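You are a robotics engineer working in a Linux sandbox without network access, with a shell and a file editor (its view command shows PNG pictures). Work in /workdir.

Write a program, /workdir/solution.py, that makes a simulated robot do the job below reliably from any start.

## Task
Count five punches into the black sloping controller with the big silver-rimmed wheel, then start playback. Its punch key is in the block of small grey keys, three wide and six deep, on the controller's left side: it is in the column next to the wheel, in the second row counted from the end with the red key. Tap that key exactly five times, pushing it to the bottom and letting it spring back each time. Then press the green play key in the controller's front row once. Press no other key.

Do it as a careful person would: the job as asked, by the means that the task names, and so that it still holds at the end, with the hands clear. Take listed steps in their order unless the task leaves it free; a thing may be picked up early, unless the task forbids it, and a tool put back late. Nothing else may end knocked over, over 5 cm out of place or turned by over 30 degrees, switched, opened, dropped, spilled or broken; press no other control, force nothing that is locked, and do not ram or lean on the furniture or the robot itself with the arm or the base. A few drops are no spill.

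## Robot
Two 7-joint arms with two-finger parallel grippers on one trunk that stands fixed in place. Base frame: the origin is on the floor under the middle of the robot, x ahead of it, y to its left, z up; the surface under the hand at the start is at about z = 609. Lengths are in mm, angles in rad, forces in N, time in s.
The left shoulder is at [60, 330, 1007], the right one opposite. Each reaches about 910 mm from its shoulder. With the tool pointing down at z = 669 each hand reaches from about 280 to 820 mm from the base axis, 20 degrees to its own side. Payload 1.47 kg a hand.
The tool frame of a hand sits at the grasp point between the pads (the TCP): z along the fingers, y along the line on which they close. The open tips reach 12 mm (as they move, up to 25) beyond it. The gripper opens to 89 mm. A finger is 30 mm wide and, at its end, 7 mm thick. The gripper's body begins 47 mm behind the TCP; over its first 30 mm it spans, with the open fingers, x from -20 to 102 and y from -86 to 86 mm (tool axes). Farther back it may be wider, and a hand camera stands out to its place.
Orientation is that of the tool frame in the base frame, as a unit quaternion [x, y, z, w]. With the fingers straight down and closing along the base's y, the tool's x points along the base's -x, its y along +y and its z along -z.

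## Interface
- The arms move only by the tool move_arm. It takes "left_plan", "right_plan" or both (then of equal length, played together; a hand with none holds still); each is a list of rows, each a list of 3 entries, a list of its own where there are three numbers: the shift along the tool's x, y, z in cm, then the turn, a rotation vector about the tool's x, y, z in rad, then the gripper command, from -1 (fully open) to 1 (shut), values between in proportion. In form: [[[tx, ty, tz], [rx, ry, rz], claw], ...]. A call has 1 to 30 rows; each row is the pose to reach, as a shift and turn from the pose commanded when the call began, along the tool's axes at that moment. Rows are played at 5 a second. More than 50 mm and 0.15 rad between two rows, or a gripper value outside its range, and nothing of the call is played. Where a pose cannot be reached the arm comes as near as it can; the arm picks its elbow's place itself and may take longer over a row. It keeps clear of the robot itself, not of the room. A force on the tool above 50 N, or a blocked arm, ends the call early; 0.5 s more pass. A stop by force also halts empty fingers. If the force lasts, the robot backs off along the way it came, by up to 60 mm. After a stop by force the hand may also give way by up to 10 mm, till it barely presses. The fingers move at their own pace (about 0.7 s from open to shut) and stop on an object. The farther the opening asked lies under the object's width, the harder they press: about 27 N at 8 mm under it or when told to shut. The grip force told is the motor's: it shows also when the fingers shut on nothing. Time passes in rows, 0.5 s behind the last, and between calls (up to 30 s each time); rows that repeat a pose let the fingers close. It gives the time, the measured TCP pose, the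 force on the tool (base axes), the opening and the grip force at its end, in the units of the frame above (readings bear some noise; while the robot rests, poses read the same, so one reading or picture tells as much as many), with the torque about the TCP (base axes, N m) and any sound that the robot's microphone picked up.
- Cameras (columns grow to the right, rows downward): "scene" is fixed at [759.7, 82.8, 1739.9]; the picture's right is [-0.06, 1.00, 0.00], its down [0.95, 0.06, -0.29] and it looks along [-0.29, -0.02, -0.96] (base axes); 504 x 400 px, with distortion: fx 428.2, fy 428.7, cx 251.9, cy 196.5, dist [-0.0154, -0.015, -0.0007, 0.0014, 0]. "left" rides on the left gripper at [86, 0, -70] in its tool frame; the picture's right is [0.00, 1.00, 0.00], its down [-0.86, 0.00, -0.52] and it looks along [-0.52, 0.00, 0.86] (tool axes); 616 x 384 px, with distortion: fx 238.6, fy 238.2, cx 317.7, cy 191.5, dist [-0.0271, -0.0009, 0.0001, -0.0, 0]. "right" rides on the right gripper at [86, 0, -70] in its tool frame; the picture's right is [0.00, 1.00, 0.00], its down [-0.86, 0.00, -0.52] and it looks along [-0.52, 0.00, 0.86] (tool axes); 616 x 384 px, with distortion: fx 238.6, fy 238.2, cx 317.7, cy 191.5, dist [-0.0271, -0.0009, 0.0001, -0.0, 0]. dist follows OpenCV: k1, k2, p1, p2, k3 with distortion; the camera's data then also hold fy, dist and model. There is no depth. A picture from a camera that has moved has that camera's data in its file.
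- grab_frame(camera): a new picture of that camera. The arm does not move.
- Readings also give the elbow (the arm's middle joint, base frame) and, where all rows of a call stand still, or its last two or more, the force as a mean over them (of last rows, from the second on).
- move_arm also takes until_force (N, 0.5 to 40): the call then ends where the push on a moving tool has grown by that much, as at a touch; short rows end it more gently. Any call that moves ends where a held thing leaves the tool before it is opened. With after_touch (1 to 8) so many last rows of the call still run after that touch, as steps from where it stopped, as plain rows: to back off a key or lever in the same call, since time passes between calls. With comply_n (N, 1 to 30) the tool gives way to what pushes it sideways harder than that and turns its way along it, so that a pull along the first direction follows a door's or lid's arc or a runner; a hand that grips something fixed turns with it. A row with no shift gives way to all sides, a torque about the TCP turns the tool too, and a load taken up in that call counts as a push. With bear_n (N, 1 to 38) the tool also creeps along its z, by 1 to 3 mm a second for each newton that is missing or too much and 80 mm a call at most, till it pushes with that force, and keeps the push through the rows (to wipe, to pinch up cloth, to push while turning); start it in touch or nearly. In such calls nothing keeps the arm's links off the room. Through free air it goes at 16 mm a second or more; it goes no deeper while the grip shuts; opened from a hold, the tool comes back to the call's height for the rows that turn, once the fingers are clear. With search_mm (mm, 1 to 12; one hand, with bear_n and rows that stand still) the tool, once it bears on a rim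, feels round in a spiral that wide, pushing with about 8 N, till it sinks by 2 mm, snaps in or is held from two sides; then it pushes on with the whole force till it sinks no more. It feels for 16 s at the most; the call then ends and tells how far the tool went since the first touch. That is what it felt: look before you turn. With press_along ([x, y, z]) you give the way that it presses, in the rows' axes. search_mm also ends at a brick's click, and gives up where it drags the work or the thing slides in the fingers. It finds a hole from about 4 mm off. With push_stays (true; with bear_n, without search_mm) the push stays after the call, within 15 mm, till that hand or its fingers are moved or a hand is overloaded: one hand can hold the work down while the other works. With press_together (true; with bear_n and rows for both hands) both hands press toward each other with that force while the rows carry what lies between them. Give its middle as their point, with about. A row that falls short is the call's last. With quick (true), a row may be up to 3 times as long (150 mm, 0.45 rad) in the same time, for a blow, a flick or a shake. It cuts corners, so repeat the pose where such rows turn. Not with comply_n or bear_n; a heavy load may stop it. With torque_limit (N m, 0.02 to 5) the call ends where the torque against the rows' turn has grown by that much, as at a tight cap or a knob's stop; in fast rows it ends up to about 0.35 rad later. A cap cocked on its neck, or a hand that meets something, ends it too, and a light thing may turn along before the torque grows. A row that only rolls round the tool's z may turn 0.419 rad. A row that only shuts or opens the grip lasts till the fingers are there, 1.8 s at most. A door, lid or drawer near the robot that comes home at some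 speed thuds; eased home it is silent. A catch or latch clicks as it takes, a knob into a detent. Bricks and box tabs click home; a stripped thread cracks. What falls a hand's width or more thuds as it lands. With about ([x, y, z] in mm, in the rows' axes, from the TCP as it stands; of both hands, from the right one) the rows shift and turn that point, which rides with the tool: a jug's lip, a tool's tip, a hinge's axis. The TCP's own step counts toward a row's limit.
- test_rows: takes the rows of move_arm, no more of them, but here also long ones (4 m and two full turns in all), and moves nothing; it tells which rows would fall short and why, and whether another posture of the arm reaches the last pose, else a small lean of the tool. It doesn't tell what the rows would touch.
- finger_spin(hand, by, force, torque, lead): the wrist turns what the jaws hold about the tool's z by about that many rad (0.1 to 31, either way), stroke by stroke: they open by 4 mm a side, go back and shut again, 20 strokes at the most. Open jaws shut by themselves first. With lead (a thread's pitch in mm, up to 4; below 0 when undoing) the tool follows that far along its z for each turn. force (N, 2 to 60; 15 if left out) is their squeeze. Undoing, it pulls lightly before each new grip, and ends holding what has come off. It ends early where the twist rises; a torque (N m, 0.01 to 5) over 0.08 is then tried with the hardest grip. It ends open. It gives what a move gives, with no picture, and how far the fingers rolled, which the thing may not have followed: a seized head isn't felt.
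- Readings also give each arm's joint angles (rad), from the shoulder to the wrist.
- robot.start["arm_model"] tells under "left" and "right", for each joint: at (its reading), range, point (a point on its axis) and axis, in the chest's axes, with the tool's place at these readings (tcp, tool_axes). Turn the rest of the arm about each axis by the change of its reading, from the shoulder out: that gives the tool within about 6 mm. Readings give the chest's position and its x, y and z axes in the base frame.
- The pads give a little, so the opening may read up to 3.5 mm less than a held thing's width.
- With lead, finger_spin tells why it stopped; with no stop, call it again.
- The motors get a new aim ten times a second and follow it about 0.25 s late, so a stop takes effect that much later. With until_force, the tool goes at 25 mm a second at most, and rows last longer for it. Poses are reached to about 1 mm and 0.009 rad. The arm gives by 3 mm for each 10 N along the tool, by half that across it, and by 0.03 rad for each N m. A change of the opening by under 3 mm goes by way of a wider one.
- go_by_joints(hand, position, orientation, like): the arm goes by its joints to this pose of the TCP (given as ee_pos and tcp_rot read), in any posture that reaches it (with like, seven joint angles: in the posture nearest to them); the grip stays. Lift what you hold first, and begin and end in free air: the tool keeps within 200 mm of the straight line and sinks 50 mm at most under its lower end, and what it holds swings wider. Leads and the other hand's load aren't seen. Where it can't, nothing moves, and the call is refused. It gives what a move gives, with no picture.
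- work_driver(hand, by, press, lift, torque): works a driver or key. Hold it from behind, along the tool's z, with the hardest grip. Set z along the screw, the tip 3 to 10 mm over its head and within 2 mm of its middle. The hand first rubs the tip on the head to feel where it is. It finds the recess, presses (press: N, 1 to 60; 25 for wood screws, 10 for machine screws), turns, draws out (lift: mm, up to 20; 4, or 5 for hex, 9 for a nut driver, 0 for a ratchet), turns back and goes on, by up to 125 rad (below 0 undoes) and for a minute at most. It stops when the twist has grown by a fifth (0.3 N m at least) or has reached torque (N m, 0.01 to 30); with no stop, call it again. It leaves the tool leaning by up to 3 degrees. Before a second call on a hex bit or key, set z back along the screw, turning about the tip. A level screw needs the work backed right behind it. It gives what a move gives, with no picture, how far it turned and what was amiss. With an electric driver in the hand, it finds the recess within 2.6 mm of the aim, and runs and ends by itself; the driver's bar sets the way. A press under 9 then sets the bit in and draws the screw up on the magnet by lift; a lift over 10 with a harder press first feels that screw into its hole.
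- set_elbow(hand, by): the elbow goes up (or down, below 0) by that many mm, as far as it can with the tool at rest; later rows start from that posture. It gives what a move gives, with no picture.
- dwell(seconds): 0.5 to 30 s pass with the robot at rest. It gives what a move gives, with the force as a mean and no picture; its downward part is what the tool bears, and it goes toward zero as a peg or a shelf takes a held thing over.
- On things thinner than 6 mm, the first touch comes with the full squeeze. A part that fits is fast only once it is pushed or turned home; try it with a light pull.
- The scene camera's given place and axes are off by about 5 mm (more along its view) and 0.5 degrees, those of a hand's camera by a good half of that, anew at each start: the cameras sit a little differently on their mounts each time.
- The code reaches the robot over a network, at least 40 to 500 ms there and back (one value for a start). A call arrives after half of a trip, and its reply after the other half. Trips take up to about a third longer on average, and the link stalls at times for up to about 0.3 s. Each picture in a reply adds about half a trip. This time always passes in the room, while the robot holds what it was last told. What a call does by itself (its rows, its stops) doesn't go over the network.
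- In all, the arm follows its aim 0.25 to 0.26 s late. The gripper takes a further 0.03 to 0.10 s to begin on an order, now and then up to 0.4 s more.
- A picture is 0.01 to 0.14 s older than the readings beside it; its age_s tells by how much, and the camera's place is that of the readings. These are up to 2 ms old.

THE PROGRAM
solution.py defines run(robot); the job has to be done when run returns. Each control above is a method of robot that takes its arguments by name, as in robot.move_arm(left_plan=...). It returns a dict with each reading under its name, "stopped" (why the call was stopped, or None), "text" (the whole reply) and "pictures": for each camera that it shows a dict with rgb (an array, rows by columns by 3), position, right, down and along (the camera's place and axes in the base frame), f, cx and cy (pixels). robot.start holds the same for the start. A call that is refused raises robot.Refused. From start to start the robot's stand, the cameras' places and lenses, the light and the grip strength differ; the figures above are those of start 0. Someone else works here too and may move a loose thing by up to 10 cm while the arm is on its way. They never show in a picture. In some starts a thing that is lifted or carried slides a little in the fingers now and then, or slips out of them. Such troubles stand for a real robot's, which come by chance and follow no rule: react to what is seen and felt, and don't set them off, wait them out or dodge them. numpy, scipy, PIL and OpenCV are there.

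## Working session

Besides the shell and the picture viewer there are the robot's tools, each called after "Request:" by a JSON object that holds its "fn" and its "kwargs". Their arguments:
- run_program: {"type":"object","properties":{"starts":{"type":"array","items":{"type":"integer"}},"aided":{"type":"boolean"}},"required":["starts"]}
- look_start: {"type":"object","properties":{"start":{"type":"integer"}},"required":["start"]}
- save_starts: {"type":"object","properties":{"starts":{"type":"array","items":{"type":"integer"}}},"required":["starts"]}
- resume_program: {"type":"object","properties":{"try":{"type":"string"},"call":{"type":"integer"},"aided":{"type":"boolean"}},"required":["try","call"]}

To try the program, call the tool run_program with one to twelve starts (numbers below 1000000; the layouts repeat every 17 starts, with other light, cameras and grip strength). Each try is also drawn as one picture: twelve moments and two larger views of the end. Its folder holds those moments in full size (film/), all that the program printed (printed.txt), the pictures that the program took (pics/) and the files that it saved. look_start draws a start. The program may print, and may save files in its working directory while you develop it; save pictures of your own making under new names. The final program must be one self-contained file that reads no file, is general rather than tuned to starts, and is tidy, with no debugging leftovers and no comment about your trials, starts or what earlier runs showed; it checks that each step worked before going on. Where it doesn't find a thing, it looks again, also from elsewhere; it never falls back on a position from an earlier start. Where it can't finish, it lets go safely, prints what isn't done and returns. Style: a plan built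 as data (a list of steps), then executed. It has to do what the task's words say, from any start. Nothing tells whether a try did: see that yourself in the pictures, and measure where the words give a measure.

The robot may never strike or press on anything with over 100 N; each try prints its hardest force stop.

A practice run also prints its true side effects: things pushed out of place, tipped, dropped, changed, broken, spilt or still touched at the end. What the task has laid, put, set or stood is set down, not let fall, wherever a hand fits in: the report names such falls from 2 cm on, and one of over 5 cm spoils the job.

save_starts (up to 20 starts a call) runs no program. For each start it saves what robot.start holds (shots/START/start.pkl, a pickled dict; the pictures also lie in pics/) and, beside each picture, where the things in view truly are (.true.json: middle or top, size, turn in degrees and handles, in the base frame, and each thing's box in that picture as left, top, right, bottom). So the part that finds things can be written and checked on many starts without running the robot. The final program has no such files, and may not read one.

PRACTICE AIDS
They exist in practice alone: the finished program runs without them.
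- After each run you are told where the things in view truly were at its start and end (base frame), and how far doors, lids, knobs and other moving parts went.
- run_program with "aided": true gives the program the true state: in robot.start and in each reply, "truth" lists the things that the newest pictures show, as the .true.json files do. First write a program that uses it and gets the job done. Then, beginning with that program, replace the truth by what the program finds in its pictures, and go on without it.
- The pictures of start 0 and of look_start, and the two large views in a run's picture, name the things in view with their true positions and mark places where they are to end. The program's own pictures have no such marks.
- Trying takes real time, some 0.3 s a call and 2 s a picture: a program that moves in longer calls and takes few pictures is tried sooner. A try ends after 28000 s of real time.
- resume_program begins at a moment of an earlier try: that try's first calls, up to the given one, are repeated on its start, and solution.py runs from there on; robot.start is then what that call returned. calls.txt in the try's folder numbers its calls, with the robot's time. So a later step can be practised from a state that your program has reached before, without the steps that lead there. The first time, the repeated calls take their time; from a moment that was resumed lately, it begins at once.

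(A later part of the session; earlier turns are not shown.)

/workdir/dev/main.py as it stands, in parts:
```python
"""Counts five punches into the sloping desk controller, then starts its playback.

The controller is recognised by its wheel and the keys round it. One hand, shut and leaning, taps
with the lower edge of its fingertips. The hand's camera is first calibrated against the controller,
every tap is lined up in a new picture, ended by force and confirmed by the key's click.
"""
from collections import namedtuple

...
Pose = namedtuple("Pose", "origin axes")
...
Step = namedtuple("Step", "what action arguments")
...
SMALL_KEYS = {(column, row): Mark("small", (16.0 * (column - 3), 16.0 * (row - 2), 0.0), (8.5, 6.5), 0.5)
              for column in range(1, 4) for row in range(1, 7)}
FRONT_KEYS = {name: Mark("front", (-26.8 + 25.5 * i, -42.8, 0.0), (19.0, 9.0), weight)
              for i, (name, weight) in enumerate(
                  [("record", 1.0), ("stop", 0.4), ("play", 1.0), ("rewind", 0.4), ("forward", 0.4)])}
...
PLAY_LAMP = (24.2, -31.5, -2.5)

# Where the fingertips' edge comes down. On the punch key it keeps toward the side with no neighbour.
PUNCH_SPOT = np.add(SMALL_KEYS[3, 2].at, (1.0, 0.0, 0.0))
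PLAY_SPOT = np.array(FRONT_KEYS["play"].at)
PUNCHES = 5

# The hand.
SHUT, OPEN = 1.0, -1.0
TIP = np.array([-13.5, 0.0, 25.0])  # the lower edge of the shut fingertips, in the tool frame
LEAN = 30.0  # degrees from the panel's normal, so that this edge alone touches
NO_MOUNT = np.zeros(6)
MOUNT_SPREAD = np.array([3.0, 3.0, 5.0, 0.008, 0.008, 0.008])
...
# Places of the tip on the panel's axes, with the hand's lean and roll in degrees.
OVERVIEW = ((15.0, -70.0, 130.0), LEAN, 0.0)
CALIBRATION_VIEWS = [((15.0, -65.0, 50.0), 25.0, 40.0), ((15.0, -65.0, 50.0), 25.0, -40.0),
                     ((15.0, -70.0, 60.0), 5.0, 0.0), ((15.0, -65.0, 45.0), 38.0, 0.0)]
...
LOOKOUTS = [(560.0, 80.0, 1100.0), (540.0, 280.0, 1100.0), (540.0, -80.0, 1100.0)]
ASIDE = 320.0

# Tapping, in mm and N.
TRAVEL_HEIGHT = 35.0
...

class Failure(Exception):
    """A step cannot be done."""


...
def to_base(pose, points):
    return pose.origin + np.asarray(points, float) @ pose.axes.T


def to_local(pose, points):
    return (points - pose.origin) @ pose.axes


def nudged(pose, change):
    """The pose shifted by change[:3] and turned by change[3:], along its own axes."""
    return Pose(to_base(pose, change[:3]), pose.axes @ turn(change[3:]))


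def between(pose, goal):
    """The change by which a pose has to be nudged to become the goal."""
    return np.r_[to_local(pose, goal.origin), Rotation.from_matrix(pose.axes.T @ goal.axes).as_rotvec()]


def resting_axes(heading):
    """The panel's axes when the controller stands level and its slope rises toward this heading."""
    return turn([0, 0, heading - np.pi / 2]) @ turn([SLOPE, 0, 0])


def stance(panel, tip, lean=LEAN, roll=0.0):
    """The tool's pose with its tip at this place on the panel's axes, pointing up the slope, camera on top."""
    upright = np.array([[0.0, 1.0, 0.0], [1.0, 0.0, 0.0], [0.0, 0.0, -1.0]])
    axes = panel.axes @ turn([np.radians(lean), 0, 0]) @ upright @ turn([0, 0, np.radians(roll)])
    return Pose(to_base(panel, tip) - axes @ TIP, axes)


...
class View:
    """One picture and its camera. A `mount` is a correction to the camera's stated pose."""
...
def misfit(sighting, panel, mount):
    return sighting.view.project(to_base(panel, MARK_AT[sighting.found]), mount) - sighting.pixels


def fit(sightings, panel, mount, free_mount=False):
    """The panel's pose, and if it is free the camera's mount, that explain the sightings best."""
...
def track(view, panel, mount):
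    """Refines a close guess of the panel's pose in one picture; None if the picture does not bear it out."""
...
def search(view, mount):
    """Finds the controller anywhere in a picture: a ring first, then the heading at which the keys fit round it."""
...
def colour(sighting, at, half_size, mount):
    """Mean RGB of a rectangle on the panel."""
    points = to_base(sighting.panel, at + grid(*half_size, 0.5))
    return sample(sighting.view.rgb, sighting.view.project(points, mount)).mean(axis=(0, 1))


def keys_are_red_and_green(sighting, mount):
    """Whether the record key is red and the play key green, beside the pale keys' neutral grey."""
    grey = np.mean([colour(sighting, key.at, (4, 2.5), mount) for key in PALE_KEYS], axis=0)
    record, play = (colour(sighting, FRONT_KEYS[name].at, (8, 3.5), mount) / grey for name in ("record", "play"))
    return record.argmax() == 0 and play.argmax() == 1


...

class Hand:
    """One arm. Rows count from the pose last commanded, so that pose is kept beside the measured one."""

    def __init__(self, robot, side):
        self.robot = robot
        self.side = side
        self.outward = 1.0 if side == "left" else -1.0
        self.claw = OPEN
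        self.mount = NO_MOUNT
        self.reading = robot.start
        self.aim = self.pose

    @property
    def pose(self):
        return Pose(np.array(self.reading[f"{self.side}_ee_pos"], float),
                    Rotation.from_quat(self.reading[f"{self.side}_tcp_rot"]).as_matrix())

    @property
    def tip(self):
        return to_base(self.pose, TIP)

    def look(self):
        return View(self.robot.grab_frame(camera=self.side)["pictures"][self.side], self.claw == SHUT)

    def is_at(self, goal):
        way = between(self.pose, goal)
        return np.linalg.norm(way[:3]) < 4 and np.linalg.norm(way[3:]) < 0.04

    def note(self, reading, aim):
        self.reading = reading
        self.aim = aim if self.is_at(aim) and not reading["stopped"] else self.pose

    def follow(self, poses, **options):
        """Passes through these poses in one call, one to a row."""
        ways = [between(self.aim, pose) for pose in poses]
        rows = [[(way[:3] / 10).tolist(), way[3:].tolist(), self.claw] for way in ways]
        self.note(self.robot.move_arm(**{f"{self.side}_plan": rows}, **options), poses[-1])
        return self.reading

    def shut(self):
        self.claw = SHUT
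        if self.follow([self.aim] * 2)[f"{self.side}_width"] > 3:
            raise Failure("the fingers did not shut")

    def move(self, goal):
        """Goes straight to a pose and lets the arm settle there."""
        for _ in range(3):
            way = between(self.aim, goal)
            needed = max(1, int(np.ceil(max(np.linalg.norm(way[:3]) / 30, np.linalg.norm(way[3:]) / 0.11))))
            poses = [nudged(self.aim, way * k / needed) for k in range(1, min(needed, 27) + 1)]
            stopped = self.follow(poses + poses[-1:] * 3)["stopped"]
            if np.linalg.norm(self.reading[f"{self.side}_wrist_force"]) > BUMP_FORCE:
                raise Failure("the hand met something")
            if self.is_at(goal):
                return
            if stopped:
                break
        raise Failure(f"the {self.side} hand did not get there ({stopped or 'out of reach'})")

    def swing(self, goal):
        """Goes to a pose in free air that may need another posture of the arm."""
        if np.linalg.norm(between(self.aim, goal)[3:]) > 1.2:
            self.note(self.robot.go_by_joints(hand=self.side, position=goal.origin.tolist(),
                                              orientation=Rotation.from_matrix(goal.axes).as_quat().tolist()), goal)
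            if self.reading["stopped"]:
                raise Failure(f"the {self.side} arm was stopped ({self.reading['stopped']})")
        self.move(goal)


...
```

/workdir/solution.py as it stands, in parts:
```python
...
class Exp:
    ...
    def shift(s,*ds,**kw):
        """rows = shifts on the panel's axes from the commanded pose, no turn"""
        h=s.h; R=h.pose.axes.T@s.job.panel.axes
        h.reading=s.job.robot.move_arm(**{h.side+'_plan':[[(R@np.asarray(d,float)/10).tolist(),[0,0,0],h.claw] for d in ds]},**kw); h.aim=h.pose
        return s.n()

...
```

Request:
{"fn": "run_program", "kwargs": {"starts": [2,3], "aided": true}}

```text
start 2: the program ran to its end; ended at 140 s after 146 calls; force stops 0; side effects: none; picture: runs/031_start2/film.png
truly, at the start (base frame, mm): punch key middle [763.0, -24.0, 861.0], slid to -0.0 (shut 0.0, open 2.0); play key middle [731.0, -59.0, 847.0], slid to -0.0 (shut 0.0, open 2.0); trackpad middle [635.0, 149.0, 784.0], turned -87.0 degrees; c two piano key middle [488.0, 103.0, 670.0], turned to -0.0 degrees (shut 0.0, open 3.0); c sharp two piano key middle [523.0, 91.0, 678.0], turned to -0.0 degrees (shut 0.0, open 3.0); synth power switch middle [613.0, 160.0, 702.0], turned to 14.0 degrees (shut -14.0, open 14.0); d two piano key middle [487.0, 78.0, 670.0], turned to -0.0 degrees (shut 0.0, open 3.0); d sharp two piano key middle [523.0, 64.0, 678.0], turned to -0.0 degrees (shut 0.0, open 3.0); e two piano key middle [488.0, 52.0, 670.0], turned to -0.0 degrees (shut 0.0, open 3.0); record key middle [717.0, -10.0, 847.0], slid to -0.0 (shut 0.0, open 2.0); f two piano key middle [487.0, 33.0, 670.0], turned to -0.0 degrees (shut 0.0, open 3.0); drop key middle [740.0, 2.0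, 856.0], slid to -0.0 (shut 0.0, open 2.0); f sharp two piano key middle [523.0, 22.0, 678.0], turned to -0.0 degrees (shut 0.0, open 3.0); pitch wheel middle [616.0, 101.0, 685.0], turned to 0.0 degrees (shut -35.0, open 35.0); trim key middle [755.0, 6.0, 861.0], slid to -0.0 (shut 0.0, open 2.0); g two piano key middle [486.0, 8.0, 670.0], turned to -0.0 degrees (shut 0.0, open 3.0)
truly, at the end (base frame, mm): punch key middle [763.0, -24.0, 861.0], slid to -0.0 (shut 0.0, open 2.0); play key middle [731.0, -59.0, 847.0], slid to -0.0 (shut 0.0, open 2.0); nudge key middle [759.0, -9.0, 861.0], slid to -0.0 (shut 0.0, open 2.0); controller shift key middle [749.0, -29.0, 856.0], slid to -0.0 (shut 0.0, open 2.0); replace key middle [745.0, -13.0, 856.0], slid to -0.0 (shut 0.0, open 2.0); touch key middle [778.0, -20.0, 867.0], slid to -0.0 (shut 0.0, open 2.0); write key middle [774.0, -5.0, 867.0], slid to -0.0 (shut 0.0, open 2.0); trim key middle [755.0, 6.0, 861.0], slid to -0.0 (shut 0.0, open 2.0); drop key middle [740.0, 2.0, 856.0], slid to -0.0 (shut 0.0, open 2.0); read key middle [769.0, 11.0, 867.0], slid to -0.0 (shut 0.0, open 2.0); solo key middle [793.0, -16.0, 872.0], slid to -0.0 (shut 0.0, open 2.0); controller mute key middle [788.0, -1.0, 872.0], slid to -0.0 (shut 0.0, open 2.0); stop key middle [724.0, -34.0, 847.0], slid to -0.0 (shut 0.0, open 2.0); arm key middle [784.0, 15.0, 872.0], slid to -0.0 (shut 0.0, open 2.0); record key middle [717.0, -10.0, 847.0], slid to -0.0 (shut 0.0, open 2.0); jog wheel middle [786.0, -71.0, 870.0], turned to -0.0 degrees (shut 0.0, open 360.0)
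truly, parts that move: punch key slides from 0 (shut) to 2 (open) mm: -0 at the start, -0 to -0 on the way, -0 at the end; play key slides from 0 (shut) to 2 (open) mm: -0 at the start, -0 to -0 on the way, -0 at the end; c two piano key turns from 0 (shut) to 3 (open) degrees: -0 at the start, -0 to -0 on the way, -0 at the end; c sharp two piano key turns from 0 (shut) to 3 (open) degrees: -0 at the start, -0 to -0 on the way, -0 at the end; synth power switch turns from -14 (shut) to 14 (open) degrees: 14 at the start, 14 to 14 on the way, 14 at the end; d two piano key turns from 0 (shut) to 3 (open) degrees: -0 at the start, -0 to -0 on the way, -0 at the end; d sharp two piano key turns from 0 (shut) to 3 (open) degrees: -0 at the start, -0 to -0 on the way, -0 at the end; e two piano key turns from 0 (shut) to 3 (open) degrees: -0 at the start, -0 to -0 on the way, -0 at the end

start 3: the program ran to its end; ended at 143 s after 146 calls; force stops 0; side effects: none; picture: runs/031_start3/film.png
truly, at the start (base frame, mm): play key middle [781.0, -9.0, 847.0], slid to -0.0 (shut 0.0, open 2.0)
truly, at the end (base frame, mm): play key middle [781.0, -9.0, 847.0], slid to -0.0 (shut 0.0, open 2.0); nudge key middle [809.0, 41.0, 861.0], slid to -0.0 (shut 0.0, open 2.0); replace key middle [795.0, 37.0, 856.0], slid to -0.0 (shut 0.0, open 2.0); write key middle [824.0, 45.0, 867.0], slid to -0.0 (shut 0.0, open 2.0); trim key middle [805.0, 56.0, 861.0], slid to -0.0 (shut 0.0, open 2.0); drop key middle [790.0, 52.0, 856.0], slid to -0.0 (shut 0.0, open 2.0); read key middle [819.0, 61.0, 867.0], slid to -0.0 (shut 0.0, open 2.0); solo key middle [843.0, 34.0, 872.0], slid to -0.0 (shut 0.0, open 2.0); controller mute key middle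 [838.0, 49.0, 872.0], slid to -0.0 (shut 0.0, open 2.0); stop key middle [774.0, 16.0, 847.0], slid to -0.0 (shut 0.0, open 2.0); arm key middle [834.0, 65.0, 872.0], slid to -0.0 (shut 0.0, open 2.0); record key middle [767.0, 40.0, 847.0], slid to -0.0 (shut 0.0, open 2.0); jog wheel middle [836.0, -21.0, 870.0], turned to -0.0 degrees (shut 0.0, open 360.0); bars key middle [857.0, 38.0, 877.0], slid to -0.0 (shut 0.0, open 2.0); click key middle [853.0, 54.0, 877.0], slid to -0.0 (shut 0.0, open 2.0); loop key middle [848.0, 69.0, 877.0], slid to -0.0 (shut 0.0, open 2.0)
truly, parts that move: play key slides from 0 (shut) to 2 (open) mm: -0 at the start, -0 to -0 on the way, -0 at the end; stop key slides from 0 (shut) to 2 (open) mm: -0 at the start, -0 to -0 on the way, -0 at the end; rewind key slides from 0 (shut) to 2 (open) mm: -0 at the start, -0 to -0 on the way, -0 at the end; record key slides from 0 (shut) to 2 (open) mm: -0 at the start, -0 to -0 on the way, -0 at the end; forward key slides from 0 (shut) to 2 (open) mm: -0 at the start, -0 to -0 on the way, -0 at the end; jog wheel turns from 0 (shut) to 360 (open) degrees: -0 at the start, -0 to -0 on the way, -0 at the end; track fader slides from 0 (shut) to 96 (open) mm: 76.8 at the start, 76.8 to 76.8 on the way, 76.8 at the end; backtick key slides from 0 (shut) to 2 (open) mm: -0 at the start, -0 to -0 on the way, -0 at the end
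```

```bash
cd /workdir; cat runs/031_*/exp.txt
```

```text
as is q [1.4, 1.32, -1.36, 1.36, 0.73, 0.58, 1.3] el [ 160.1   57.  1071. ] -> [ 161.9   55.7 1068.3] err [0.48, 0.26, 0.24] [0.91, 0.83, 0.6] dq [-11.7  13.4   9.   -9.1   4.6  -9.6   5.3] [ 3.9  5.9  5.9  6.4 10.5  5.5  5.1]
+40 q [1.37, 1.18, -1.22, 1.39, 0.43, 0.51, 1.46] el [ 163.7   68.9 1101. ] -> [ 163.5   70.2 1105.6] err [0.28, 0.21, 0.21] [0.53, 0.64, 0.67] dq [-11.9  15.1   8.6  -8.5   4.   -9.7   5.6] [2.8 1.6 1.2 4.1 1.5 2.4 1.4]
+40 q [1.26, 1.0, -0.99, 1.39, -0.04, 0.48, 1.72] el [ 180.5   91.9 1139.4] -> [ 189.1   93.9 1138.9] err [0.53, 0.06, 0.41] [0.73, 0.48, 0.6] dq [-11.1  17.    6.8  -8.    3.5 -10.1   6. ] [3.1 2.5 1.4 4.5 1.  2.6 1.2]
+40 q [1.0, 0.8, -0.56, 1.37, -0.68, 0.58, 2.09] el [ 212.4  144.  1178.7] -> [ 212.3  139.5 1175.7] err [0.0, 0.72, 0.49] [0.59, 0.41, 0.79] dq [ -7.   18.7  -1.1  -7.2  -0.7 -11.7   8.5] [2.4 3.1 2.  4.4 2.1 2.3 2.3]
+40 q [0.91, 0.78, -0.43, 1.34, -0.81, 0.62, 2.14] el [ 224.6  155.5 1184.2] -> [ 223.4  154.1 1187.8] err [-0.14, 0.24, 0.43] [0.66, 0.69, 0.66] dq [ -4.8  18.   -1.9  -6.6  -4.4 -10.3  11.3] [4.2 3.3 6.3 4.8 8.4 3.1 5.4]
88.9
right_grasp_force: 0.1
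right_joint angles: [0.99, -0.766, -0.562, 2.077, -0.384, 1.735, -2.644]
right_elbow: [-9.3, -489.0, 1248.1]
left joints allow a turn about the tool's z of: [5.236, -1.745]
chest position: [0.1, -0.1, 1007.0]
chest axes: [[1.0, 0.0, 0.0], [0.0, 1.0, 0.0], [0.0, 0.0, 1.0]]
as is q [1.21, 1.27, -1.26, 1.26, 0.67, 0.52, 1.26] el [ 208.    81.3 1079. ] -> [ 207.    83.3 1081. ] err [0.52, -0.33, 0.34] [0.65, 0.46, 0.63] dq [-10.5  14.2   8.2  -9.6   2.2  -9.2   6. ] [2.1 3.7 3.5 3.3 6.6 2.2 3.4]
+40 q [1.16, 1.12, -1.07, 1.31, 0.3, 0.44, 1.44] el [ 213.    96.5 1110.3] -> [ 213.5   97.4 1112.8] err [0.4, -0.22, 0.43] [0.45, 0.39, 0.65] dq [-10.1  16.8   6.6  -9.7   3.8  -8.6   6.2] [1.7 1.4 0.9 3.8 1.1 2.  1.4]
+40 q [1.0, 0.94, -0.77, 1.31, -0.29, 0.44, 1.79] el [ 230.2  132.5 1148.1] -> [ 232.7  132.9 1144.8] err [0.46, 0.18, 0.56] [0.3, 0.42, 0.48] dq [ -9.4  19.    3.1  -9.6   3.1 -11.1   6.5] [1.9 1.8 1.8 3.4 1.7 3.8 1.4]
+40 q [0.84, 0.85, -0.52, 1.29, -0.66, 0.5, 1.99] el [ 246.5  160.5 1164.4] -> [ 249.9  159.7 1167.9] err [0.1, 0.54, 0.64] [0.62, 0.36, 0.52] dq [ -6.   20.3  -2.5 -10.8   1.5  -9.7   7.5] [3.1 2.2 5.2 3.8 7.2 2.4 4.3]
+40 q [0.68, 0.81, -0.27, 1.25, -0.89, 0.6, 2.08] el [ 261.   183.6 1169.6] -> [ 260.2  182.9 1171.9] err [-0.17, 0.38, 0.47] [0.5, 0.47, 0.89] dq [-3.9 19.  -3.3 -9.5 -2.4 -9.6  8.7] [1.4 2.7 1.4 3.9 1.8 1.9 2.6]
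8.6
right_grasp_force: 0.1
right_joint angles: [0.984, -0.745, -0.553, 2.047, -0.372, 1.747, -2.653]
right_elbow: [-10.0, -484.5, 1253.6]
left joints allow a turn about the tool's z of: [5.236, -1.92]
chest position: [0.1, -0.1, 1007.0]
chest axes: [[1.0, 0.0, 0.0], [0.0, 1.0, 0.0], [0.0, 0.0, 1.0]]
```

```bash
cd /workdir; cp dev/main.py dev/main_old.py; python - <<'EOF'
s=open('dev/main.py').read()
def rep(a,b):
    global s
    assert s.count(a)==1,(s.count(a),a); s=s.replace(a,b)
rep(s[:s.index('from collections')],'''"""Counts five punches into the sloping desk controller, then starts its playback.

The controller is recognised by its wheel and the keys round it, and the hand's camera is calibrated
against it. One hand, shut and leaning, taps with a corner of its fingertips. Every tap is lined up
in a new picture, felt at the key's bottom and confirmed by the key's click.
"""
''')
rep('''# Where the fingertips' edge comes down. On the punch key it keeps toward the side with no neighbour.
PUNCH_SPOT = np.add(SMALL_KEYS[3, 2].at, (1.0, 0.0, 0.0))
PLAY_SPOT = np.array(FRONT_KEYS["play"].at)
PUNCHES = 5
''','''PUNCH_KEY = np.array(SMALL_KEYS[3, 2].at)
PLAY_KEY = np.array(FRONT_KEYS["play"].at)
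KEY_TRAVEL = 1.5
PUNCHES = 5
''')
rep('''TIP = np.array([-13.5, 0.0, 25.0])  # the lower edge of the shut fingertips, in the tool frame
LEAN = 30.0  # degrees from the panel's normal, so that this edge alone touches
''','''TIP = np.array([-14.5, -6.0, 24.1])  # a corner of the shut fingertips, in the tool frame
LEAN, ROLL = 35.0, -35.0  # degrees from the panel's normal and round the fingers, so that this corner alone touches
EASY_REACH = 870.0  # from the shoulder to a key
''')
rep("OVERVIEW = ((15.0, -70.0, 130.0), LEAN, 0.0)","OVERVIEW = ((15.0, -70.0, 130.0), 30.0, 0.0)")
rep(s[s.index("# Tapping, in mm and N."):s.index("class Failure")],'''# Tapping, in mm and N. Heights are those of the tip over a key.
TRAVEL_HEIGHT = 35.0
HOVER_HEIGHT = 12.0
READY_HEIGHT = 4.0
AIM_TOLERANCE = np.array([1.5, 1.3, 0.6])
OVERTRAVEL = 3.4  # aimed this far past the key's bottom, the arm gives and presses with about 4 N
FIRM_GIVE = 2.0  # the arm gives this much only when the key is at its bottom
LIFT, LIFT_SLANT = 20.0, 0.35
BUMP_FORCE = 8.0


''')
rep(s[s.index("def nudged"):s.index("def between")],s[s.index("def nudged"):s.index("def between")])
rep("def stance(panel, tip, lean=LEAN, roll=0.0):","def stance(panel, tip, lean=LEAN, roll=ROLL):")
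rep(s[s.index("class Hand:"):],'''class Hand:
    """One arm with its gripper and its camera."""

    def __init__(self, robot, side):
        self.robot = robot
        self.side = side
        self.outward = 1.0 if side == "left" else -1.0
        self.shoulder = np.array([60.0, self.outward * 330.0, 1007.0])
        self.claw = OPEN
        self.mount = NO_MOUNT
        self.reading = robot.start

    @property
    def pose(self):
        return Pose(np.array(self.reading[f"{self.side}_ee_pos"], float),
                    Rotation.from_quat(self.reading[f"{self.side}_tcp_rot"]).as_matrix())

    @property
    def tip(self):
        return to_base(self.pose, TIP)

    @property
    def forearm_roll(self):
        return abs(self.reading[f"{self.side}_joint angles"][4])

    def look(self):
        return View(self.robot.grab_frame(camera=self.side)["pictures"][self.side], self.claw == SHUT)

    def is_at(self, goal):
        way = between(self.pose, goal)
        return np.linalg.norm(way[:3]) < 4 and np.linalg.norm(way[3:]) < 0.04

    def play(self, ways):
        """Plays one row for each of these changes of the present pose."""
        rows = [[(way[:3] / 10).tolist(), way[3:].tolist(), self.claw] for way in ways]
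        self.reading = self.robot.move_arm(**{f"{self.side}_plan": rows})

    def shut(self):
        self.claw = SHUT
        self.play([np.zeros(6)] * 2)
        if self.reading[f"{self.side}_width"] > 3:
            raise Failure("the fingers did not shut")

    def step(self, shift):
        """Shifts the tool in a single row, by a vector in the base frame; returns how many clicks were heard."""
        self.play([np.r_[shift @ self.pose.axes, np.zeros(3)]])
        return (self.reading.get("heard") or "").count("click")

    def move(self, goal):
        """Goes straight to a pose and lets the arm settle there."""
        for _ in range(3):
            way = between(self.pose, goal)
            needed = max(1, int(np.ceil(max(np.linalg.norm(way[:3]) / 30, np.linalg.norm(way[3:]) / 0.11))))
            ways = [way * k / needed for k in range(1, min(needed, 28) + 1)]
            self.play(ways + ways[-1:] * 2)
            if np.linalg.norm(self.reading[f"{self.side}_wrist_force"]) > BUMP_FORCE:
                raise Failure("the hand met something")
            if self.is_at(goal):
                return
            if self.reading["stopped"]:
                break
        raise Failure(f"the {self.side} hand did not get there ({self.reading['stopped'] or 'out of reach'})")

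    def swing(self, goal):
        """Goes to a pose in free air that may need another posture of the arm."""
        if np.linalg.norm(between(self.pose, goal)[3:]) > 1.2:
            self.reading = self.robot.go_by_joints(hand=self.side, position=goal.origin.tolist(),
                                                   orientation=Rotation.from_matrix(goal.axes).as_quat().tolist())
            if self.reading["stopped"]:
                raise Failure(f"the {self.side} arm was stopped ({self.reading['stopped']})")
        self.move(goal)

    def ease_elbow(self):
        """Swivels the elbow till the forearm is hardly rolled: in that posture short steps run straightest."""
        by = 25.0
        for _ in range(5):
            before = self.forearm_roll
            if before < 0.25:
                return
            self.reading = self.robot.set_elbow(hand=self.side, by=by)
            if self.forearm_roll > before:
                by = -by


# ----------------------------------------------------------------------------------------------- the job

class Job:
    def __init__(self, robot):
        self.robot = robot
        self.hands = [Hand(robot, "left"), Hand(robot, "right")]
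        self.hand = None
        self.panel = None
        self.punches = 0

    @property
    def tip(self):
        """The place of the hand's tip on the panel's axes."""
        return to_local(self.panel, self.hand.tip)

    def find_controller(self):
        for camera in ("scene", "left", "right"):
            sighting = search(View(self.robot.start["pictures"][camera]), NO_MOUNT)
            if sighting:
                self.panel = sighting.panel
                return
        self.take_hand(self.hands[0])
        self.look_around()

    def take_hand(self, hand):
        """Makes room for this hand and shuts its fingers."""
        other, = (each for each in self.hands if each is not hand)
        x, _, z = other.pose.origin
        other.move(Pose(np.array([x, other.outward * ASIDE, z]), other.pose.axes))
        hand.shut()
        self.hand = hand

    def choose_hand(self):
        """Takes the hand that reaches the keys; of two, the one whose wrist is not stretched straight there."""
        def awkwardness(hand):
            arm = self.panel.origin - hand.shoulder
            return max(np.linalg.norm(arm), EASY_REACH), self.panel.axes[:2, 1] @ arm[:2] / np.linalg.norm(arm[:2])

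        if not self.hand:
            self.take_hand(min(self.hands, key=awkwardness))

    def look_around(self):
        """Looks for the controller with the scene camera and from several places above the desk."""
        for x, y, z in LOOKOUTS:
            above_desk = Pose(np.array([x, self.hand.outward * y, z]), resting_axes(0))
            self.hand.swing(stance(above_desk, (0, 0, 0), *OVERVIEW[1:]))
            sighting = (search(self.hand.look(), self.hand.mount)
                        or search(View(self.robot.grab_frame(camera="scene")["pictures"]["scene"]), NO_MOUNT))
            if sighting:
                self.panel = sighting.panel
                return
        raise Failure("the controller was not found")

    def glance(self):
        """Takes the panel's pose from a new picture of the hand's camera; None if that does not show it."""
        view = self.hand.look()
        sighting = track(view, self.panel, self.hand.mount) or search(view, self.hand.mount)
        if sighting:
            self.panel = sighting.panel
        return sighting

    def rise(self, height):
        """Lifts the tip straight off the panel to at least this height."""
        missing = height - self.tip[2]
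        if missing > 2:
            self.hand.move(Pose(self.hand.pose.origin + missing * self.panel.axes[:, 2], self.hand.pose.axes))

    def overview(self):
        """Brings the whole controller into the hand camera's view and returns that sighting."""
        for _ in range(4):
            expected = self.panel.origin
            self.rise(TRAVEL_HEIGHT)
            self.hand.swing(stance(self.panel, *OVERVIEW))
            sighting = self.glance()
            if not sighting:
                self.look_around()
            elif np.linalg.norm(self.panel.origin - expected) < 30:
                return sighting
        raise Failure("the controller did not stay in view")

    def calibrate(self):
        """Finds how the camera sits on the hand from views of the controller with the hand turned several ways."""
        for _ in range(3):
            sightings = [self.overview()]
            if not keys_are_red_and_green(sightings[0], self.hand.mount):
                continue
            for place in CALIBRATION_VIEWS:
                self.hand.move(stance(self.panel, *place))
                sighting = self.glance()
                if not sighting or np.linalg.norm(sighting.panel.origin - sightings[0].panel.origin) > 20:
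                    break
                sightings.append(sighting)
            else:
                panel, mount = fit(sightings, self.panel, self.hand.mount, free_mount=True)
                worst = max(np.median(np.linalg.norm(misfit(s, panel, mount), axis=1)) for s in sightings)
                if worst < 1.2 and (np.abs(mount) < 4 * MOUNT_SPREAD).all():
                    self.panel, self.hand.mount = panel, mount
                    return
        raise Failure("the views of the controller do not agree")

    def line_up(self, key):
        """Comes down in stages, each from a new picture, till one shows the tip ready just over the key."""
        for _ in range(25):
            if not self.glance():
                self.overview()
            ready = key + (0, 0, READY_HEIGHT)
            error = self.tip - ready
            askew = np.linalg.norm(between(self.hand.pose, stance(self.panel, ready))[3:]) > 0.08
            if askew or np.linalg.norm(error[:2]) > 12:
                self.rise(TRAVEL_HEIGHT)
                self.hand.move(stance(self.panel, key + (0, 0, TRAVEL_HEIGHT)))
                self.hand.ease_elbow()
            elif error[2] > 20:
                self.hand.move(stance(self.panel, key + (0, 0, HOVER_HEIGHT)))
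            elif (np.abs(error) > AIM_TOLERANCE).any():
                self.hand.move(stance(self.panel, ready))
            else:
                return
        raise Failure("the fingertip could not be lined up with the key")

    def stroke(self, key):
        """Pushes the key to its bottom and lets it go; returns the clicks heard.

        A key chatters under a sliding finger. So the tip goes down in one short step along the key's
        axis and comes off in one quick step, slanted away from the shoulder to undo the arm's sag.
        """
        normal = self.panel.axes[:, 2]
        clicks, aim, push = 0, self.tip[2], self.tip[2] - key[2] + KEY_TRAVEL + OVERTRAVEL
        for _ in range(3):
            clicks += self.hand.step(-push * normal)
            aim -= push
            give = self.tip[2] - aim
            at_bottom = give >= FIRM_GIVE or bool(self.reading_stopped)
            if at_bottom:
                break
            push = OVERTRAVEL - max(give, 0)
        away = (self.hand.tip - self.hand.shoulder) @ self.panel.axes[:, :2]
        clicks += self.hand.step(self.panel.axes @ np.r_[LIFT_SLANT * away / np.linalg.norm(away), 1] * LIFT)
        if clicks and not at_bottom:
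            raise Failure("the key clicked, but its bottom was not felt")
        if self.tip[2] - key[2] < READY_HEIGHT:
            raise Failure("the finger did not come off the key")
        return clicks

    def tap(self, key):
        """Taps a key and returns the clicks heard. Only a stroke that made no click is tried again."""
        for attempt in range(3):
            if attempt:
                self.calibrate()
            self.line_up(key)
            clicks = self.stroke(key)
            if clicks:
                return clicks
        raise Failure("the key did not click")

    def punch(self, count):
        """Brings the count of punches to this number. The controller counts every click of the key."""
        if self.punches < count:
            clicks = self.tap(PUNCH_KEY)
            self.punches += clicks
            if clicks > 1:
                print(f"The punch key bounced and clicked {clicks} times in one tap; the count is now {self.punches}.")
        if self.punches > PUNCHES:
            raise Failure(f"{self.punches} punches went in instead of {PUNCHES}")

    def press_play(self):
        clicks = self.tap(PLAY_KEY)
        if clicks > 1:
            print(f"The play key bounced and clicked {clicks} times in one press.")

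    def check_playback(self):
        sighting = self.overview()
        lamp = colour(sighting, PLAY_LAMP, (3, 0.5), self.hand.mount)
        key = colour(sighting, PLAY_KEY, (8, 3.5), self.hand.mount)
        if lamp.max() < 1.3 * key.max():
            raise Failure("the play lamp is not lit")

    def withdraw(self):
        if self.hand and self.panel:
            self.rise(OVERVIEW[0][2] - 10)


def build_plan():
    return [
        Step("find the controller", Job.find_controller, ()),
        Step("choose a hand", Job.choose_hand, ()),
        Step("calibrate its camera", Job.calibrate, ()),
        *(Step(f"count punch {count} of {PUNCHES}", Job.punch, (count,)) for count in range(1, PUNCHES + 1)),
        Step("press the play key", Job.press_play, ()),
        Step("draw back and check that it plays", Job.check_playback, ()),
    ]


def run(robot):
    job = Job(robot)
    plan = build_plan()
    for number, step in enumerate(plan):
        try:
            step.action(job, *step.arguments)
        except (Failure, robot.Refused) as trouble:
            print(f"Stopped: {trouble}. Not done: {'; '.join(rest.what for rest in plan[number:])}.")
            try:
                job.withdraw()
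            except (Failure, robot.Refused) as more:
                print(f"The hand could not be drawn back: {more}.")
            return
    print(f"Done: {PUNCHES} punches counted and playback started.")
'''.replace("bool(self.reading_stopped)",'bool(self.hand.reading["stopped"])'))
open('dev/main.py','w').write(s)
EOF
python -c "
import pickle,glob
p=sorted(glob.glob('shots/*/start.pkl'))[0]; s=pickle.load(open(p,'rb')); m=s['arm_model']['left']; print(m['point'][:3], s['chest position'])"
cat dev/logwrap.py; cat dev/report.py; awk 'length>120' dev/main.py
```

```text
[[60.0, 330.0, 0.0], [60.0, 330.0, 0.0], [-28.3, 396.0, 271.5]] [0.0, 0.1, 1007.1]


# ---- development logging
import pickle
_run = run
_LOG = []
class _Spy:
    def __init__(s, r): s.__dict__['r'] = r; s.__dict__['start'] = r.start; s.__dict__['Refused'] = r.Refused
    def __getattr__(s, name):
        f = getattr(s.r, name)
        def call(**kw):
            out = f(**kw); _LOG.append((name, kw, out)); return out
        return call
def _note(cls, name, get):
    f = getattr(cls, name)
    def g(self, *a):
        out = f(self, *a); _LOG.append(('note:' + name, a, get(self, out))); return out
    setattr(cls, name, g)
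_note(Job, 'calibrate', lambda j, o: (tuple(j.panel), j.hand.mount, j.hand.side))
_note(Job, 'line_up', lambda j, o: (tuple(j.panel), j.hand.tip, o))
def run(robot):
    try: _run(_Spy(robot))
    finally: pickle.dump(_LOG, open('log.pkl', 'wb'))
import sys,pickle,glob,numpy as np
from scipy.spatial.transform import Rotation
np.set_printoptions(precision=1,suppress=True,linewidth=220)
verbose='-v' in sys.argv
for d in sorted(sum([glob.glob(a) for a in sys.argv[1:] if a!='-v'],[])):
    log=pickle.load(open(d+'/log.pkl','rb')); side='left'
    print('==',d,open(d+'/printed.txt').read().strip()[-200:],'calls',sum(not l[0].startswith('note') for l in log),'pics',sum(l[0]=='grab_frame' for l in log))
    for name,kw,out in log:
        if name=='note:calibrate':
            side=out[2]; print('  cal',side,out[0][0],out[1][:3],np.degrees(out[1][3:]))
        if name=='note:line_up':
            (o,A),tip,h=out; pre=(tip-o)@A
        if name in('move_arm','go_by_joints'):
            s=kw.get('hand') or [k for k in kw if k.endswith('_plan')][0][:-5]
            extra=[l for l in out['text'].split('\n') if not l.startswith(('left','right','chest','time'))]
            if 'until_force' in kw:
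                R=Rotation.from_quat(out[s+'_tcp_rot']).as_matrix(); t=np.array(out[s+'_ee_pos'])+R@[-13.5,0,25]
                print('  tap',pre,'->',(t-o)@A,out['time_s'],repr(out['stopped'])[:110] if verbose else bool(out['stopped']),out.get('heard'),extra if verbose else '')
            elif verbose or extra or out['stopped']: print('  ',name,s,out['time_s'],out[s+'_joint angles'],out['stopped'],extra)
```

```bash
cd /workdir; python - <<'EOF'
s=open('dev/main.py').read()
a='        self.shoulder = np.array([60.0, self.outward * 330.0, 1007.0])\n'
assert a in s
s=s.replace(a,'        self.shoulder = np.add(robot.start["chest position"], robot.start["arm_model"][side]["point"][0])\n')
open('dev/main.py','w').write(s)
EOF
cat > dev/logwrap.py <<'EOF'


# ---- development logging
np.set_printoptions(precision=1,suppress=True,linewidth=200)
_out=open('log.txt','w')
def _P(*a): print(*a,file=_out,flush=True)
_stroke=Job.stroke; _step=Hand.step; _cal=Job.calibrate; _look=Hand.look; _J=[]; _N=[0]
def _s(job,key):
    _J[:]=[job,key]; _P('stroke pics',_N[0],'from',job.tip-key,'j5',job.hand.reading[job.hand.side+'_joint angles'][4],end=' '); _N[0]=0
    n=_stroke(job,key); _P('=>',n); return n
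def _t(h,shift):
    n=_step(h,shift); job,key=_J
    _P('|',job.tip-key,'F',np.array(h.reading[h.side+'_wrist_force'])@job.panel.axes if shift[2]<0 else '',n,'STOP' if h.reading['stopped'] else '',end=' '); return n
def _c(job):
    _cal(job); _P('cal',job.hand.side,job.panel.origin,job.hand.mount[:3],np.degrees(job.hand.mount[3:]))
def _l(h): _N[0]+=1; return _look(h)
Job.stroke=_s; Hand.step=_t; Job.calibrate=_c; Hand.look=_l
EOF
cat dev/main.py dev/logwrap.py > solution.py; python -m pyflakes dev/main.py 2>&1 | head
```

```text
python3.13: No module named pyflakes
```

Request:
{"fn": "run_program", "kwargs": {"starts": [2,3,7], "aided": true}}

```text
start 2: the program crashed; ended at 37 s after 23 calls; force stops 0; side effects: none; picture: runs/032_start2/film.png
truly, at the start (base frame, mm): punch key middle [763.0, -24.0, 861.0], slid to -0.0 (shut 0.0, open 2.0); play key middle [731.0, -59.0, 847.0], slid to -0.0 (shut 0.0, open 2.0); trackpad middle [635.0, 149.0, 784.0], turned -87.0 degrees; c two piano key middle [488.0, 103.0, 670.0], turned to -0.0 degrees (shut 0.0, open 3.0); c sharp two piano key middle [523.0, 91.0, 678.0], turned to -0.0 degrees (shut 0.0, open 3.0); synth power switch middle [613.0, 160.0, 702.0], turned to 14.0 degrees (shut -14.0, open 14.0); d two piano key middle [487.0, 78.0, 670.0], turned to -0.0 degrees (shut 0.0, open 3.0); d sharp two piano key middle [523.0, 64.0, 678.0], turned to -0.0 degrees (shut 0.0, open 3.0); e two piano key middle [488.0, 52.0, 670.0], turned to -0.0 degrees (shut 0.0, open 3.0); record key middle [717.0, -10.0, 847.0], slid to -0.0 (shut 0.0, open 2.0); f two piano key middle [487.0, 33.0, 670.0], turned to -0.0 degrees (shut 0.0, open 3.0); drop key middle [740.0, 2.0, 856.0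], slid to -0.0 (shut 0.0, open 2.0); f sharp two piano key middle [523.0, 22.0, 678.0], turned to -0.0 degrees (shut 0.0, open 3.0); pitch wheel middle [616.0, 101.0, 685.0], turned to 0.0 degrees (shut -35.0, open 35.0); trim key middle [755.0, 6.0, 861.0], slid to -0.0 (shut 0.0, open 2.0); g two piano key middle [486.0, 8.0, 670.0], turned to -0.0 degrees (shut 0.0, open 3.0)
truly, at the end (base frame, mm): play key middle [731.0, -59.0, 847.0], slid to -0.0 (shut 0.0, open 2.0); nudge key middle [759.0, -9.0, 861.0], slid to -0.0 (shut 0.0, open 2.0); controller shift key middle [749.0, -29.0, 856.0], slid to -0.0 (shut 0.0, open 2.0); touch key middle [778.0, -20.0, 867.0], slid to -0.0 (shut 0.0, open 2.0); replace key middle [745.0, -13.0, 856.0], slid to -0.0 (shut 0.0, open 2.0); write key middle [774.0, -5.0, 867.0], slid to -0.0 (shut 0.0, open 2.0); trim key middle [755.0, 6.0, 861.0], slid to -0.0 (shut 0.0, open 2.0); drop key middle [740.0, 2.0, 856.0], slid to -0.0 (shut 0.0, open 2.0); read key middle [769.0, 11.0, 867.0], slid to -0.0 (shut 0.0, open 2.0); solo key middle [793.0, -16.0, 872.0], slid to -0.0 (shut 0.0, open 2.0); controller mute key middle [788.0, -1.0, 872.0], slid to -0.0 (shut 0.0, open 2.0); stop key middle [724.0, -34.0, 847.0], slid to -0.0 (shut 0.0, open 2.0); arm key middle [784.0, 15.0, 872.0], slid to -0.0 (shut 0.0, open 2.0); record key middle [717.0, -10.0, 847.0], slid to -0.0 (shut 0.0, open 2.0); bars key middle [807.0, -12.0, 877.0], slid to -0.0 (shut 0.0, open 2.0); click key middle [803.0, 4.0, 877.0], slid to -0.0 (shut 0.0, open 2.0)
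truly, parts that move: punch key slides from 0 (shut) to 2 (open) mm: -0 at the start, -0 to -0 on the way, -0 at the end; play key slides from 0 (shut) to 2 (open) mm: -0 at the start, -0 to -0 on the way, -0 at the end; c two piano key turns from 0 (shut) to 3 (open) degrees: -0 at the start, -0 to -0 on the way, -0 at the end; c sharp two piano key turns from 0 (shut) to 3 (open) degrees: -0 at the start, -0 to -0 on the way, -0 at the end; synth power switch turns from -14 (shut) to 14 (open) degrees: 14 at the start, 14 to 14 on the way, 14 at the end; d two piano key turns from 0 (shut) to 3 (open) degrees: -0 at the start, -0 to -0 on the way, -0 at the end; d sharp two piano key turns from 0 (shut) to 3 (open) degrees: -0 at the start, -0 to -0 on the way, -0 at the end; e two piano key turns from 0 (shut) to 3 (open) degrees: -0 at the start, -0 to -0 on the way, -0 at the end
Traceback (most recent call last):
  File "solution.py", line 580, in run
    step.action(job, *step.arguments)
    ~~~~~~~~~~~^^^^^^^^^^^^^^^^^^^^^^
  File "solution.py", line 540, in punch
    clicks = self.tap(PUNCH_KEY)
  File "solution.py", line 532, in tap
    clicks = self.stroke(key)
  File "solution.py", line 597, in _s
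    _J[:]=[job,key]; _P('stroke pics',_N[0],'from',job.tip-key,'j5',job.hand.reading[job.hand.side+'_joint angles'][4],end=' '); _N[0]=0
                     ~~^^^^^^^^^^^^^^^^^^^^^^^^^^^^^^^^^^^^^^^^^^^^^^^^^^^^^^^^^^^^^^^^^^^^^^^^^^^^^^^^^^^^^^^^^^^^^^^^^^^^^^^^
TypeError: _P() got an unexpected keyword argument 'end'

start 3: the program crashed; ended at 38 s after 24 calls; force stops 0; side effects: none; picture: runs/032_start3/film.png
truly, at the start (base frame, mm): play key middle [781.0, -9.0, 847.0], slid to -0.0 (shut 0.0, open 2.0)
truly, at the end (base frame, mm): play key middle [781.0, -9.0, 847.0], slid to -0.0 (shut 0.0, open 2.0); nudge key middle [809.0, 41.0, 861.0], slid to -0.0 (shut 0.0, open 2.0); replace key middle [795.0, 37.0, 856.0], slid to -0.0 (shut 0.0, open 2.0); write key middle [824.0, 45.0, 867.0], slid to -0.0 (shut 0.0, open 2.0); trim key middle [805.0, 56.0, 861.0], slid to -0.0 (shut 0.0, open 2.0); drop key middle [790.0, 52.0, 856.0], slid to -0.0 (shut 0.0, open 2.0); read key middle [819.0, 61.0, 867.0], slid to -0.0 (shut 0.0, open 2.0); solo key middle [843.0, 34.0, 872.0], slid to -0.0 (shut 0.0, open 2.0); controller mute key middle [838.0, 49.0, 872.0], slid to -0.0 (shut 0.0, open 2.0); stop key middle [774.0, 16.0, 847.0], slid to -0.0 (shut 0.0, open 2.0); arm key middle [834.0, 65.0, 872.0], slid to -0.0 (shut 0.0, open 2.0); record key middle [767.0, 40.0, 847.0], slid to -0.0 (shut 0.0, open 2.0); bars key middle [857.0, 38.0, 877.0], slid to -0.0 (shut 0.0, open 2.0); click key middle [853.0, 54.0, 877.0], slid to -0.0 (shut 0.0, open 2.0); jog wheel middle [836.0, -21.0, 870.0], turned to -0.0 degrees (shut 0.0, open 360.0); loop key middle [848.0, 69.0, 877.0], slid to -0.0 (shut 0.0, open 2.0)
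truly, parts that move: play key slides from 0 (shut) to 2 (open) mm: -0 at the start, -0 to -0 on the way, -0 at the end; rewind key slides from 0 (shut) to 2 (open) mm: -0 at the start, -0 to -0 on the way, -0 at the end; stop key slides from 0 (shut) to 2 (open) mm: -0 at the start, -0 to -0 on the way, -0 at the end; forward key slides from 0 (shut) to 2 (open) mm: -0 at the start, -0 to -0 on the way, -0 at the end; record key slides from 0 (shut) to 2 (open) mm: -0 at the start, -0 to -0 on the way, -0 at the end; jog wheel turns from 0 (shut) to 360 (open) degrees: -0 at the start, -0 to -0 on the way, -0 at the end; track fader slides from 0 (shut) to 96 (open) mm: 76.8 at the start, 76.8 to 76.8 on the way, 76.8 at the end; backtick key slides from 0 (shut) to 2 (open) mm: -0 at the start, -0 to -0 on the way, -0 at the end
Traceback (most recent call last):
  File "solution.py", line 580, in run
    step.action(job, *step.arguments)
    ~~~~~~~~~~~^^^^^^^^^^^^^^^^^^^^^^
  File "solution.py", line 540, in punch
    clicks = self.tap(PUNCH_KEY)
  File "solution.py", line 532, in tap
    clicks = self.stroke(key)
  File "solution.py", line 597, in _s
    _J[:]=[job,key]; _P('stroke pics',_N[0],'from',job.tip-key,'j5',job.hand.reading[job.hand.side+'_joint angles'][4],end=' '); _N[0]=0
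                     ~~^^^^^^^^^^^^^^^^^^^^^^^^^^^^^^^^^^^^^^^^^^^^^^^^^^^^^^^^^^^^^^^^^^^^^^^^^^^^^^^^^^^^^^^^^^^^^^^^^^^^^^^^
TypeError: _P() got an unexpected keyword argument 'end'

start 7: the program crashed; ended at 41 s after 20 calls; force stops 0; side effects: none; picture: runs/032_start7/film.png
truly, at the start (base frame, mm): punch key middle [764.0, 25.0, 861.0], slid to -0.0 (shut 0.0, open 2.0); play key middle [731.0, -9.0, 847.0], slid to -0.0 (shut 0.0, open 2.0); meta key middle [621.0, -133.0, 789.0], slid to -0.0 (shut 0.0, open 2.0); ctrl key middle [621.0, -107.0, 789.0], slid to -0.0 (shut 0.0, open 2.0); alt key middle [621.0, -159.0, 789.0], slid to -0.0 (shut 0.0, open 2.0); shift key middle [641.0, -115.0, 791.0], slid to -0.0 (shut 0.0, open 2.0); letter z key middle [641.0, -146.0, 791.0], slid to -0.0 (shut 0.0, open 2.0); space key middle [620.0, -230.0, 789.0], slid to -0.0 (shut 0.0, open 2.0); letter x key middle [640.0, -165.0, 791.0], slid to -0.0 (shut 0.0, open 2.0); letter c key middle [640.0, -184.0, 791.0], slid to -0.0 (shut 0.0, open 2.0); trackpad middle [635.0, 199.0, 784.0], turned -87.0 degrees; letter v key middle [640.0, -203.0, 791.0], slid to -0.0 (shut 0.0, open 2.0)
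truly, at the end (base frame, mm): play key middle [731.0, -9.0, 847.0], slid to -0.0 (shut 0.0, open 2.0); nudge key middle [759.0, 41.0, 861.0], slid to -0.0 (shut 0.0, open 2.0); replace key middle [745.0, 37.0, 856.0], slid to -0.0 (shut 0.0, open 2.0); write key middle [774.0, 45.0, 867.0], slid to -0.0 (shut 0.0, open 2.0); trim key middle [755.0, 56.0, 861.0], slid to -0.0 (shut 0.0, open 2.0); drop key middle [740.0, 52.0, 856.0], slid to -0.0 (shut 0.0, open 2.0); read key middle [769.0, 60.0, 867.0], slid to -0.0 (shut 0.0, open 2.0); solo key middle [793.0, 34.0, 872.0], slid to -0.0 (shut 0.0, open 2.0); controller mute key middle [788.0, 49.0, 872.0], slid to -0.0 (shut 0.0, open 2.0); stop key middle [724.0, 16.0, 847.0], slid to -0.0 (shut 0.0, open 2.0); arm key middle [784.0, 65.0, 872.0], slid to -0.0 (shut 0.0, open 2.0); record key middle [717.0, 40.0, 847.0], slid to -0.0 (shut 0.0, open 2.0); bars key middle [807.0, 38.0, 877.0], slid to -0.0 (shut 0.0, open 2.0); click key middle [803.0, 53.0, 877.0], slid to -0.0 (shut 0.0, open 2.0); jog wheel middle [786.0, -21.0, 870.0], turned to -0.0 degrees (shut 0.0, open 360.0); loop key middle [798.0, 69.0, 877.0], slid to -0.0 (shut 0.0, open 2.0)
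truly, parts that move: punch key slides from 0 (shut) to 2 (open) mm: -0 at the start, -0 to -0 on the way, -0 at the end; play key slides from 0 (shut) to 2 (open) mm: -0 at the start, -0 to -0 on the way, -0 at the end; meta key slides from 0 (shut) to 2 (open) mm: -0 at the start, -0 to -0 on the way, -0 at the end; ctrl key slides from 0 (shut) to 2 (open) mm: -0 at the start, -0 to -0 on the way, -0 at the end; alt key slides from 0 (shut) to 2 (open) mm: -0 at the start, -0 to -0 on the way, -0 at the end; shift key slides from 0 (shut) to 2 (open) mm: -0 at the start, -0 to -0 on the way, -0 at the end; letter z key slides from 0 (shut) to 2 (open) mm: -0 at the start, -0 to -0 on the way, -0 at the end; space key slides from 0 (shut) to 2 (open) mm: -0 at the start, -0 to -0 on the way, -0 at the end
Traceback (most recent call last):
  File "solution.py", line 580, in run
    step.action(job, *step.arguments)
    ~~~~~~~~~~~^^^^^^^^^^^^^^^^^^^^^^
  File "solution.py", line 540, in punch
    clicks = self.tap(PUNCH_KEY)
  File "solution.py", line 532, in tap
    clicks = self.stroke(key)
  File "solution.py", line 597, in _s
    _J[:]=[job,key]; _P('stroke pics',_N[0],'from',job.tip-key,'j5',job.hand.reading[job.hand.side+'_joint angles'][4],end=' '); _N[0]=0
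                     ~~^^^^^^^^^^^^^^^^^^^^^^^^^^^^^^^^^^^^^^^^^^^^^^^^^^^^^^^^^^^^^^^^^^^^^^^^^^^^^^^^^^^^^^^^^^^^^^^^^^^^^^^^
TypeError: _P() got an unexpected keyword argument 'end'
```

```bash
cd /workdir; for d in runs/032_*; do cat $d/printed.txt $d/log.txt; done
```

```text
Traceback (most recent call last):
  File "solution.py", line 580, in run
    step.action(job, *step.arguments)
    ~~~~~~~~~~~^^^^^^^^^^^^^^^^^^^^^^
  File "solution.py", line 540, in punch
    clicks = self.tap(PUNCH_KEY)
  File "solution.py", line 532, in tap
    clicks = self.stroke(key)
  File "solution.py", line 597, in _s
    _J[:]=[job,key]; _P('stroke pics',_N[0],'from',job.tip-key,'j5',job.hand.reading[job.hand.side+'_joint angles'][4],end=' '); _N[0]=0
                     ~~^^^^^^^^^^^^^^^^^^^^^^^^^^^^^^^^^^^^^^^^^^^^^^^^^^^^^^^^^^^^^^^^^^^^^^^^^^^^^^^^^^^^^^^^^^^^^^^^^^^^^^^^
TypeError: _P() got an unexpected keyword argument 'end'
cal left [762.2 -24.2 862.5] [-2.4 -0.8  0.7] [-0.   0.2  0.1]
Traceback (most recent call last):
  File "solution.py", line 580, in run
    step.action(job, *step.arguments)
    ~~~~~~~~~~~^^^^^^^^^^^^^^^^^^^^^^
  File "solution.py", line 540, in punch
    clicks = self.tap(PUNCH_KEY)
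  File "solution.py", line 532, in tap
    clicks = self.stroke(key)
  File "solution.py", line 597, in _s
    _J[:]=[job,key]; _P('stroke pics',_N[0],'from',job.tip-key,'j5',job.hand.reading[job.hand.side+'_joint angles'][4],end=' '); _N[0]=0
                     ~~^^^^^^^^^^^^^^^^^^^^^^^^^^^^^^^^^^^^^^^^^^^^^^^^^^^^^^^^^^^^^^^^^^^^^^^^^^^^^^^^^^^^^^^^^^^^^^^^^^^^^^^^
TypeError: _P() got an unexpected keyword argument 'end'
cal left [812.7  25.7 862.5] [ 0.3  0.2 -2.2] [-0.1  0.2  0.2]
Traceback (most recent call last):
  File "solution.py", line 580, in run
    step.action(job, *step.arguments)
    ~~~~~~~~~~~^^^^^^^^^^^^^^^^^^^^^^
  File "solution.py", line 540, in punch
    clicks = self.tap(PUNCH_KEY)
  File "solution.py", line 532, in tap
    clicks = self.stroke(key)
  File "solution.py", line 597, in _s
    _J[:]=[job,key]; _P('stroke pics',_N[0],'from',job.tip-key,'j5',job.hand.reading[job.hand.side+'_joint angles'][4],end=' '); _N[0]=0
                     ~~^^^^^^^^^^^^^^^^^^^^^^^^^^^^^^^^^^^^^^^^^^^^^^^^^^^^^^^^^^^^^^^^^^^^^^^^^^^^^^^^^^^^^^^^^^^^^^^^^^^^^^^^
TypeError: _P() got an unexpected keyword argument 'end'
cal left [763.   26.1 862.5] [-0.5 -1.3  1.2] [-0.3 -0.2  0.3]
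```

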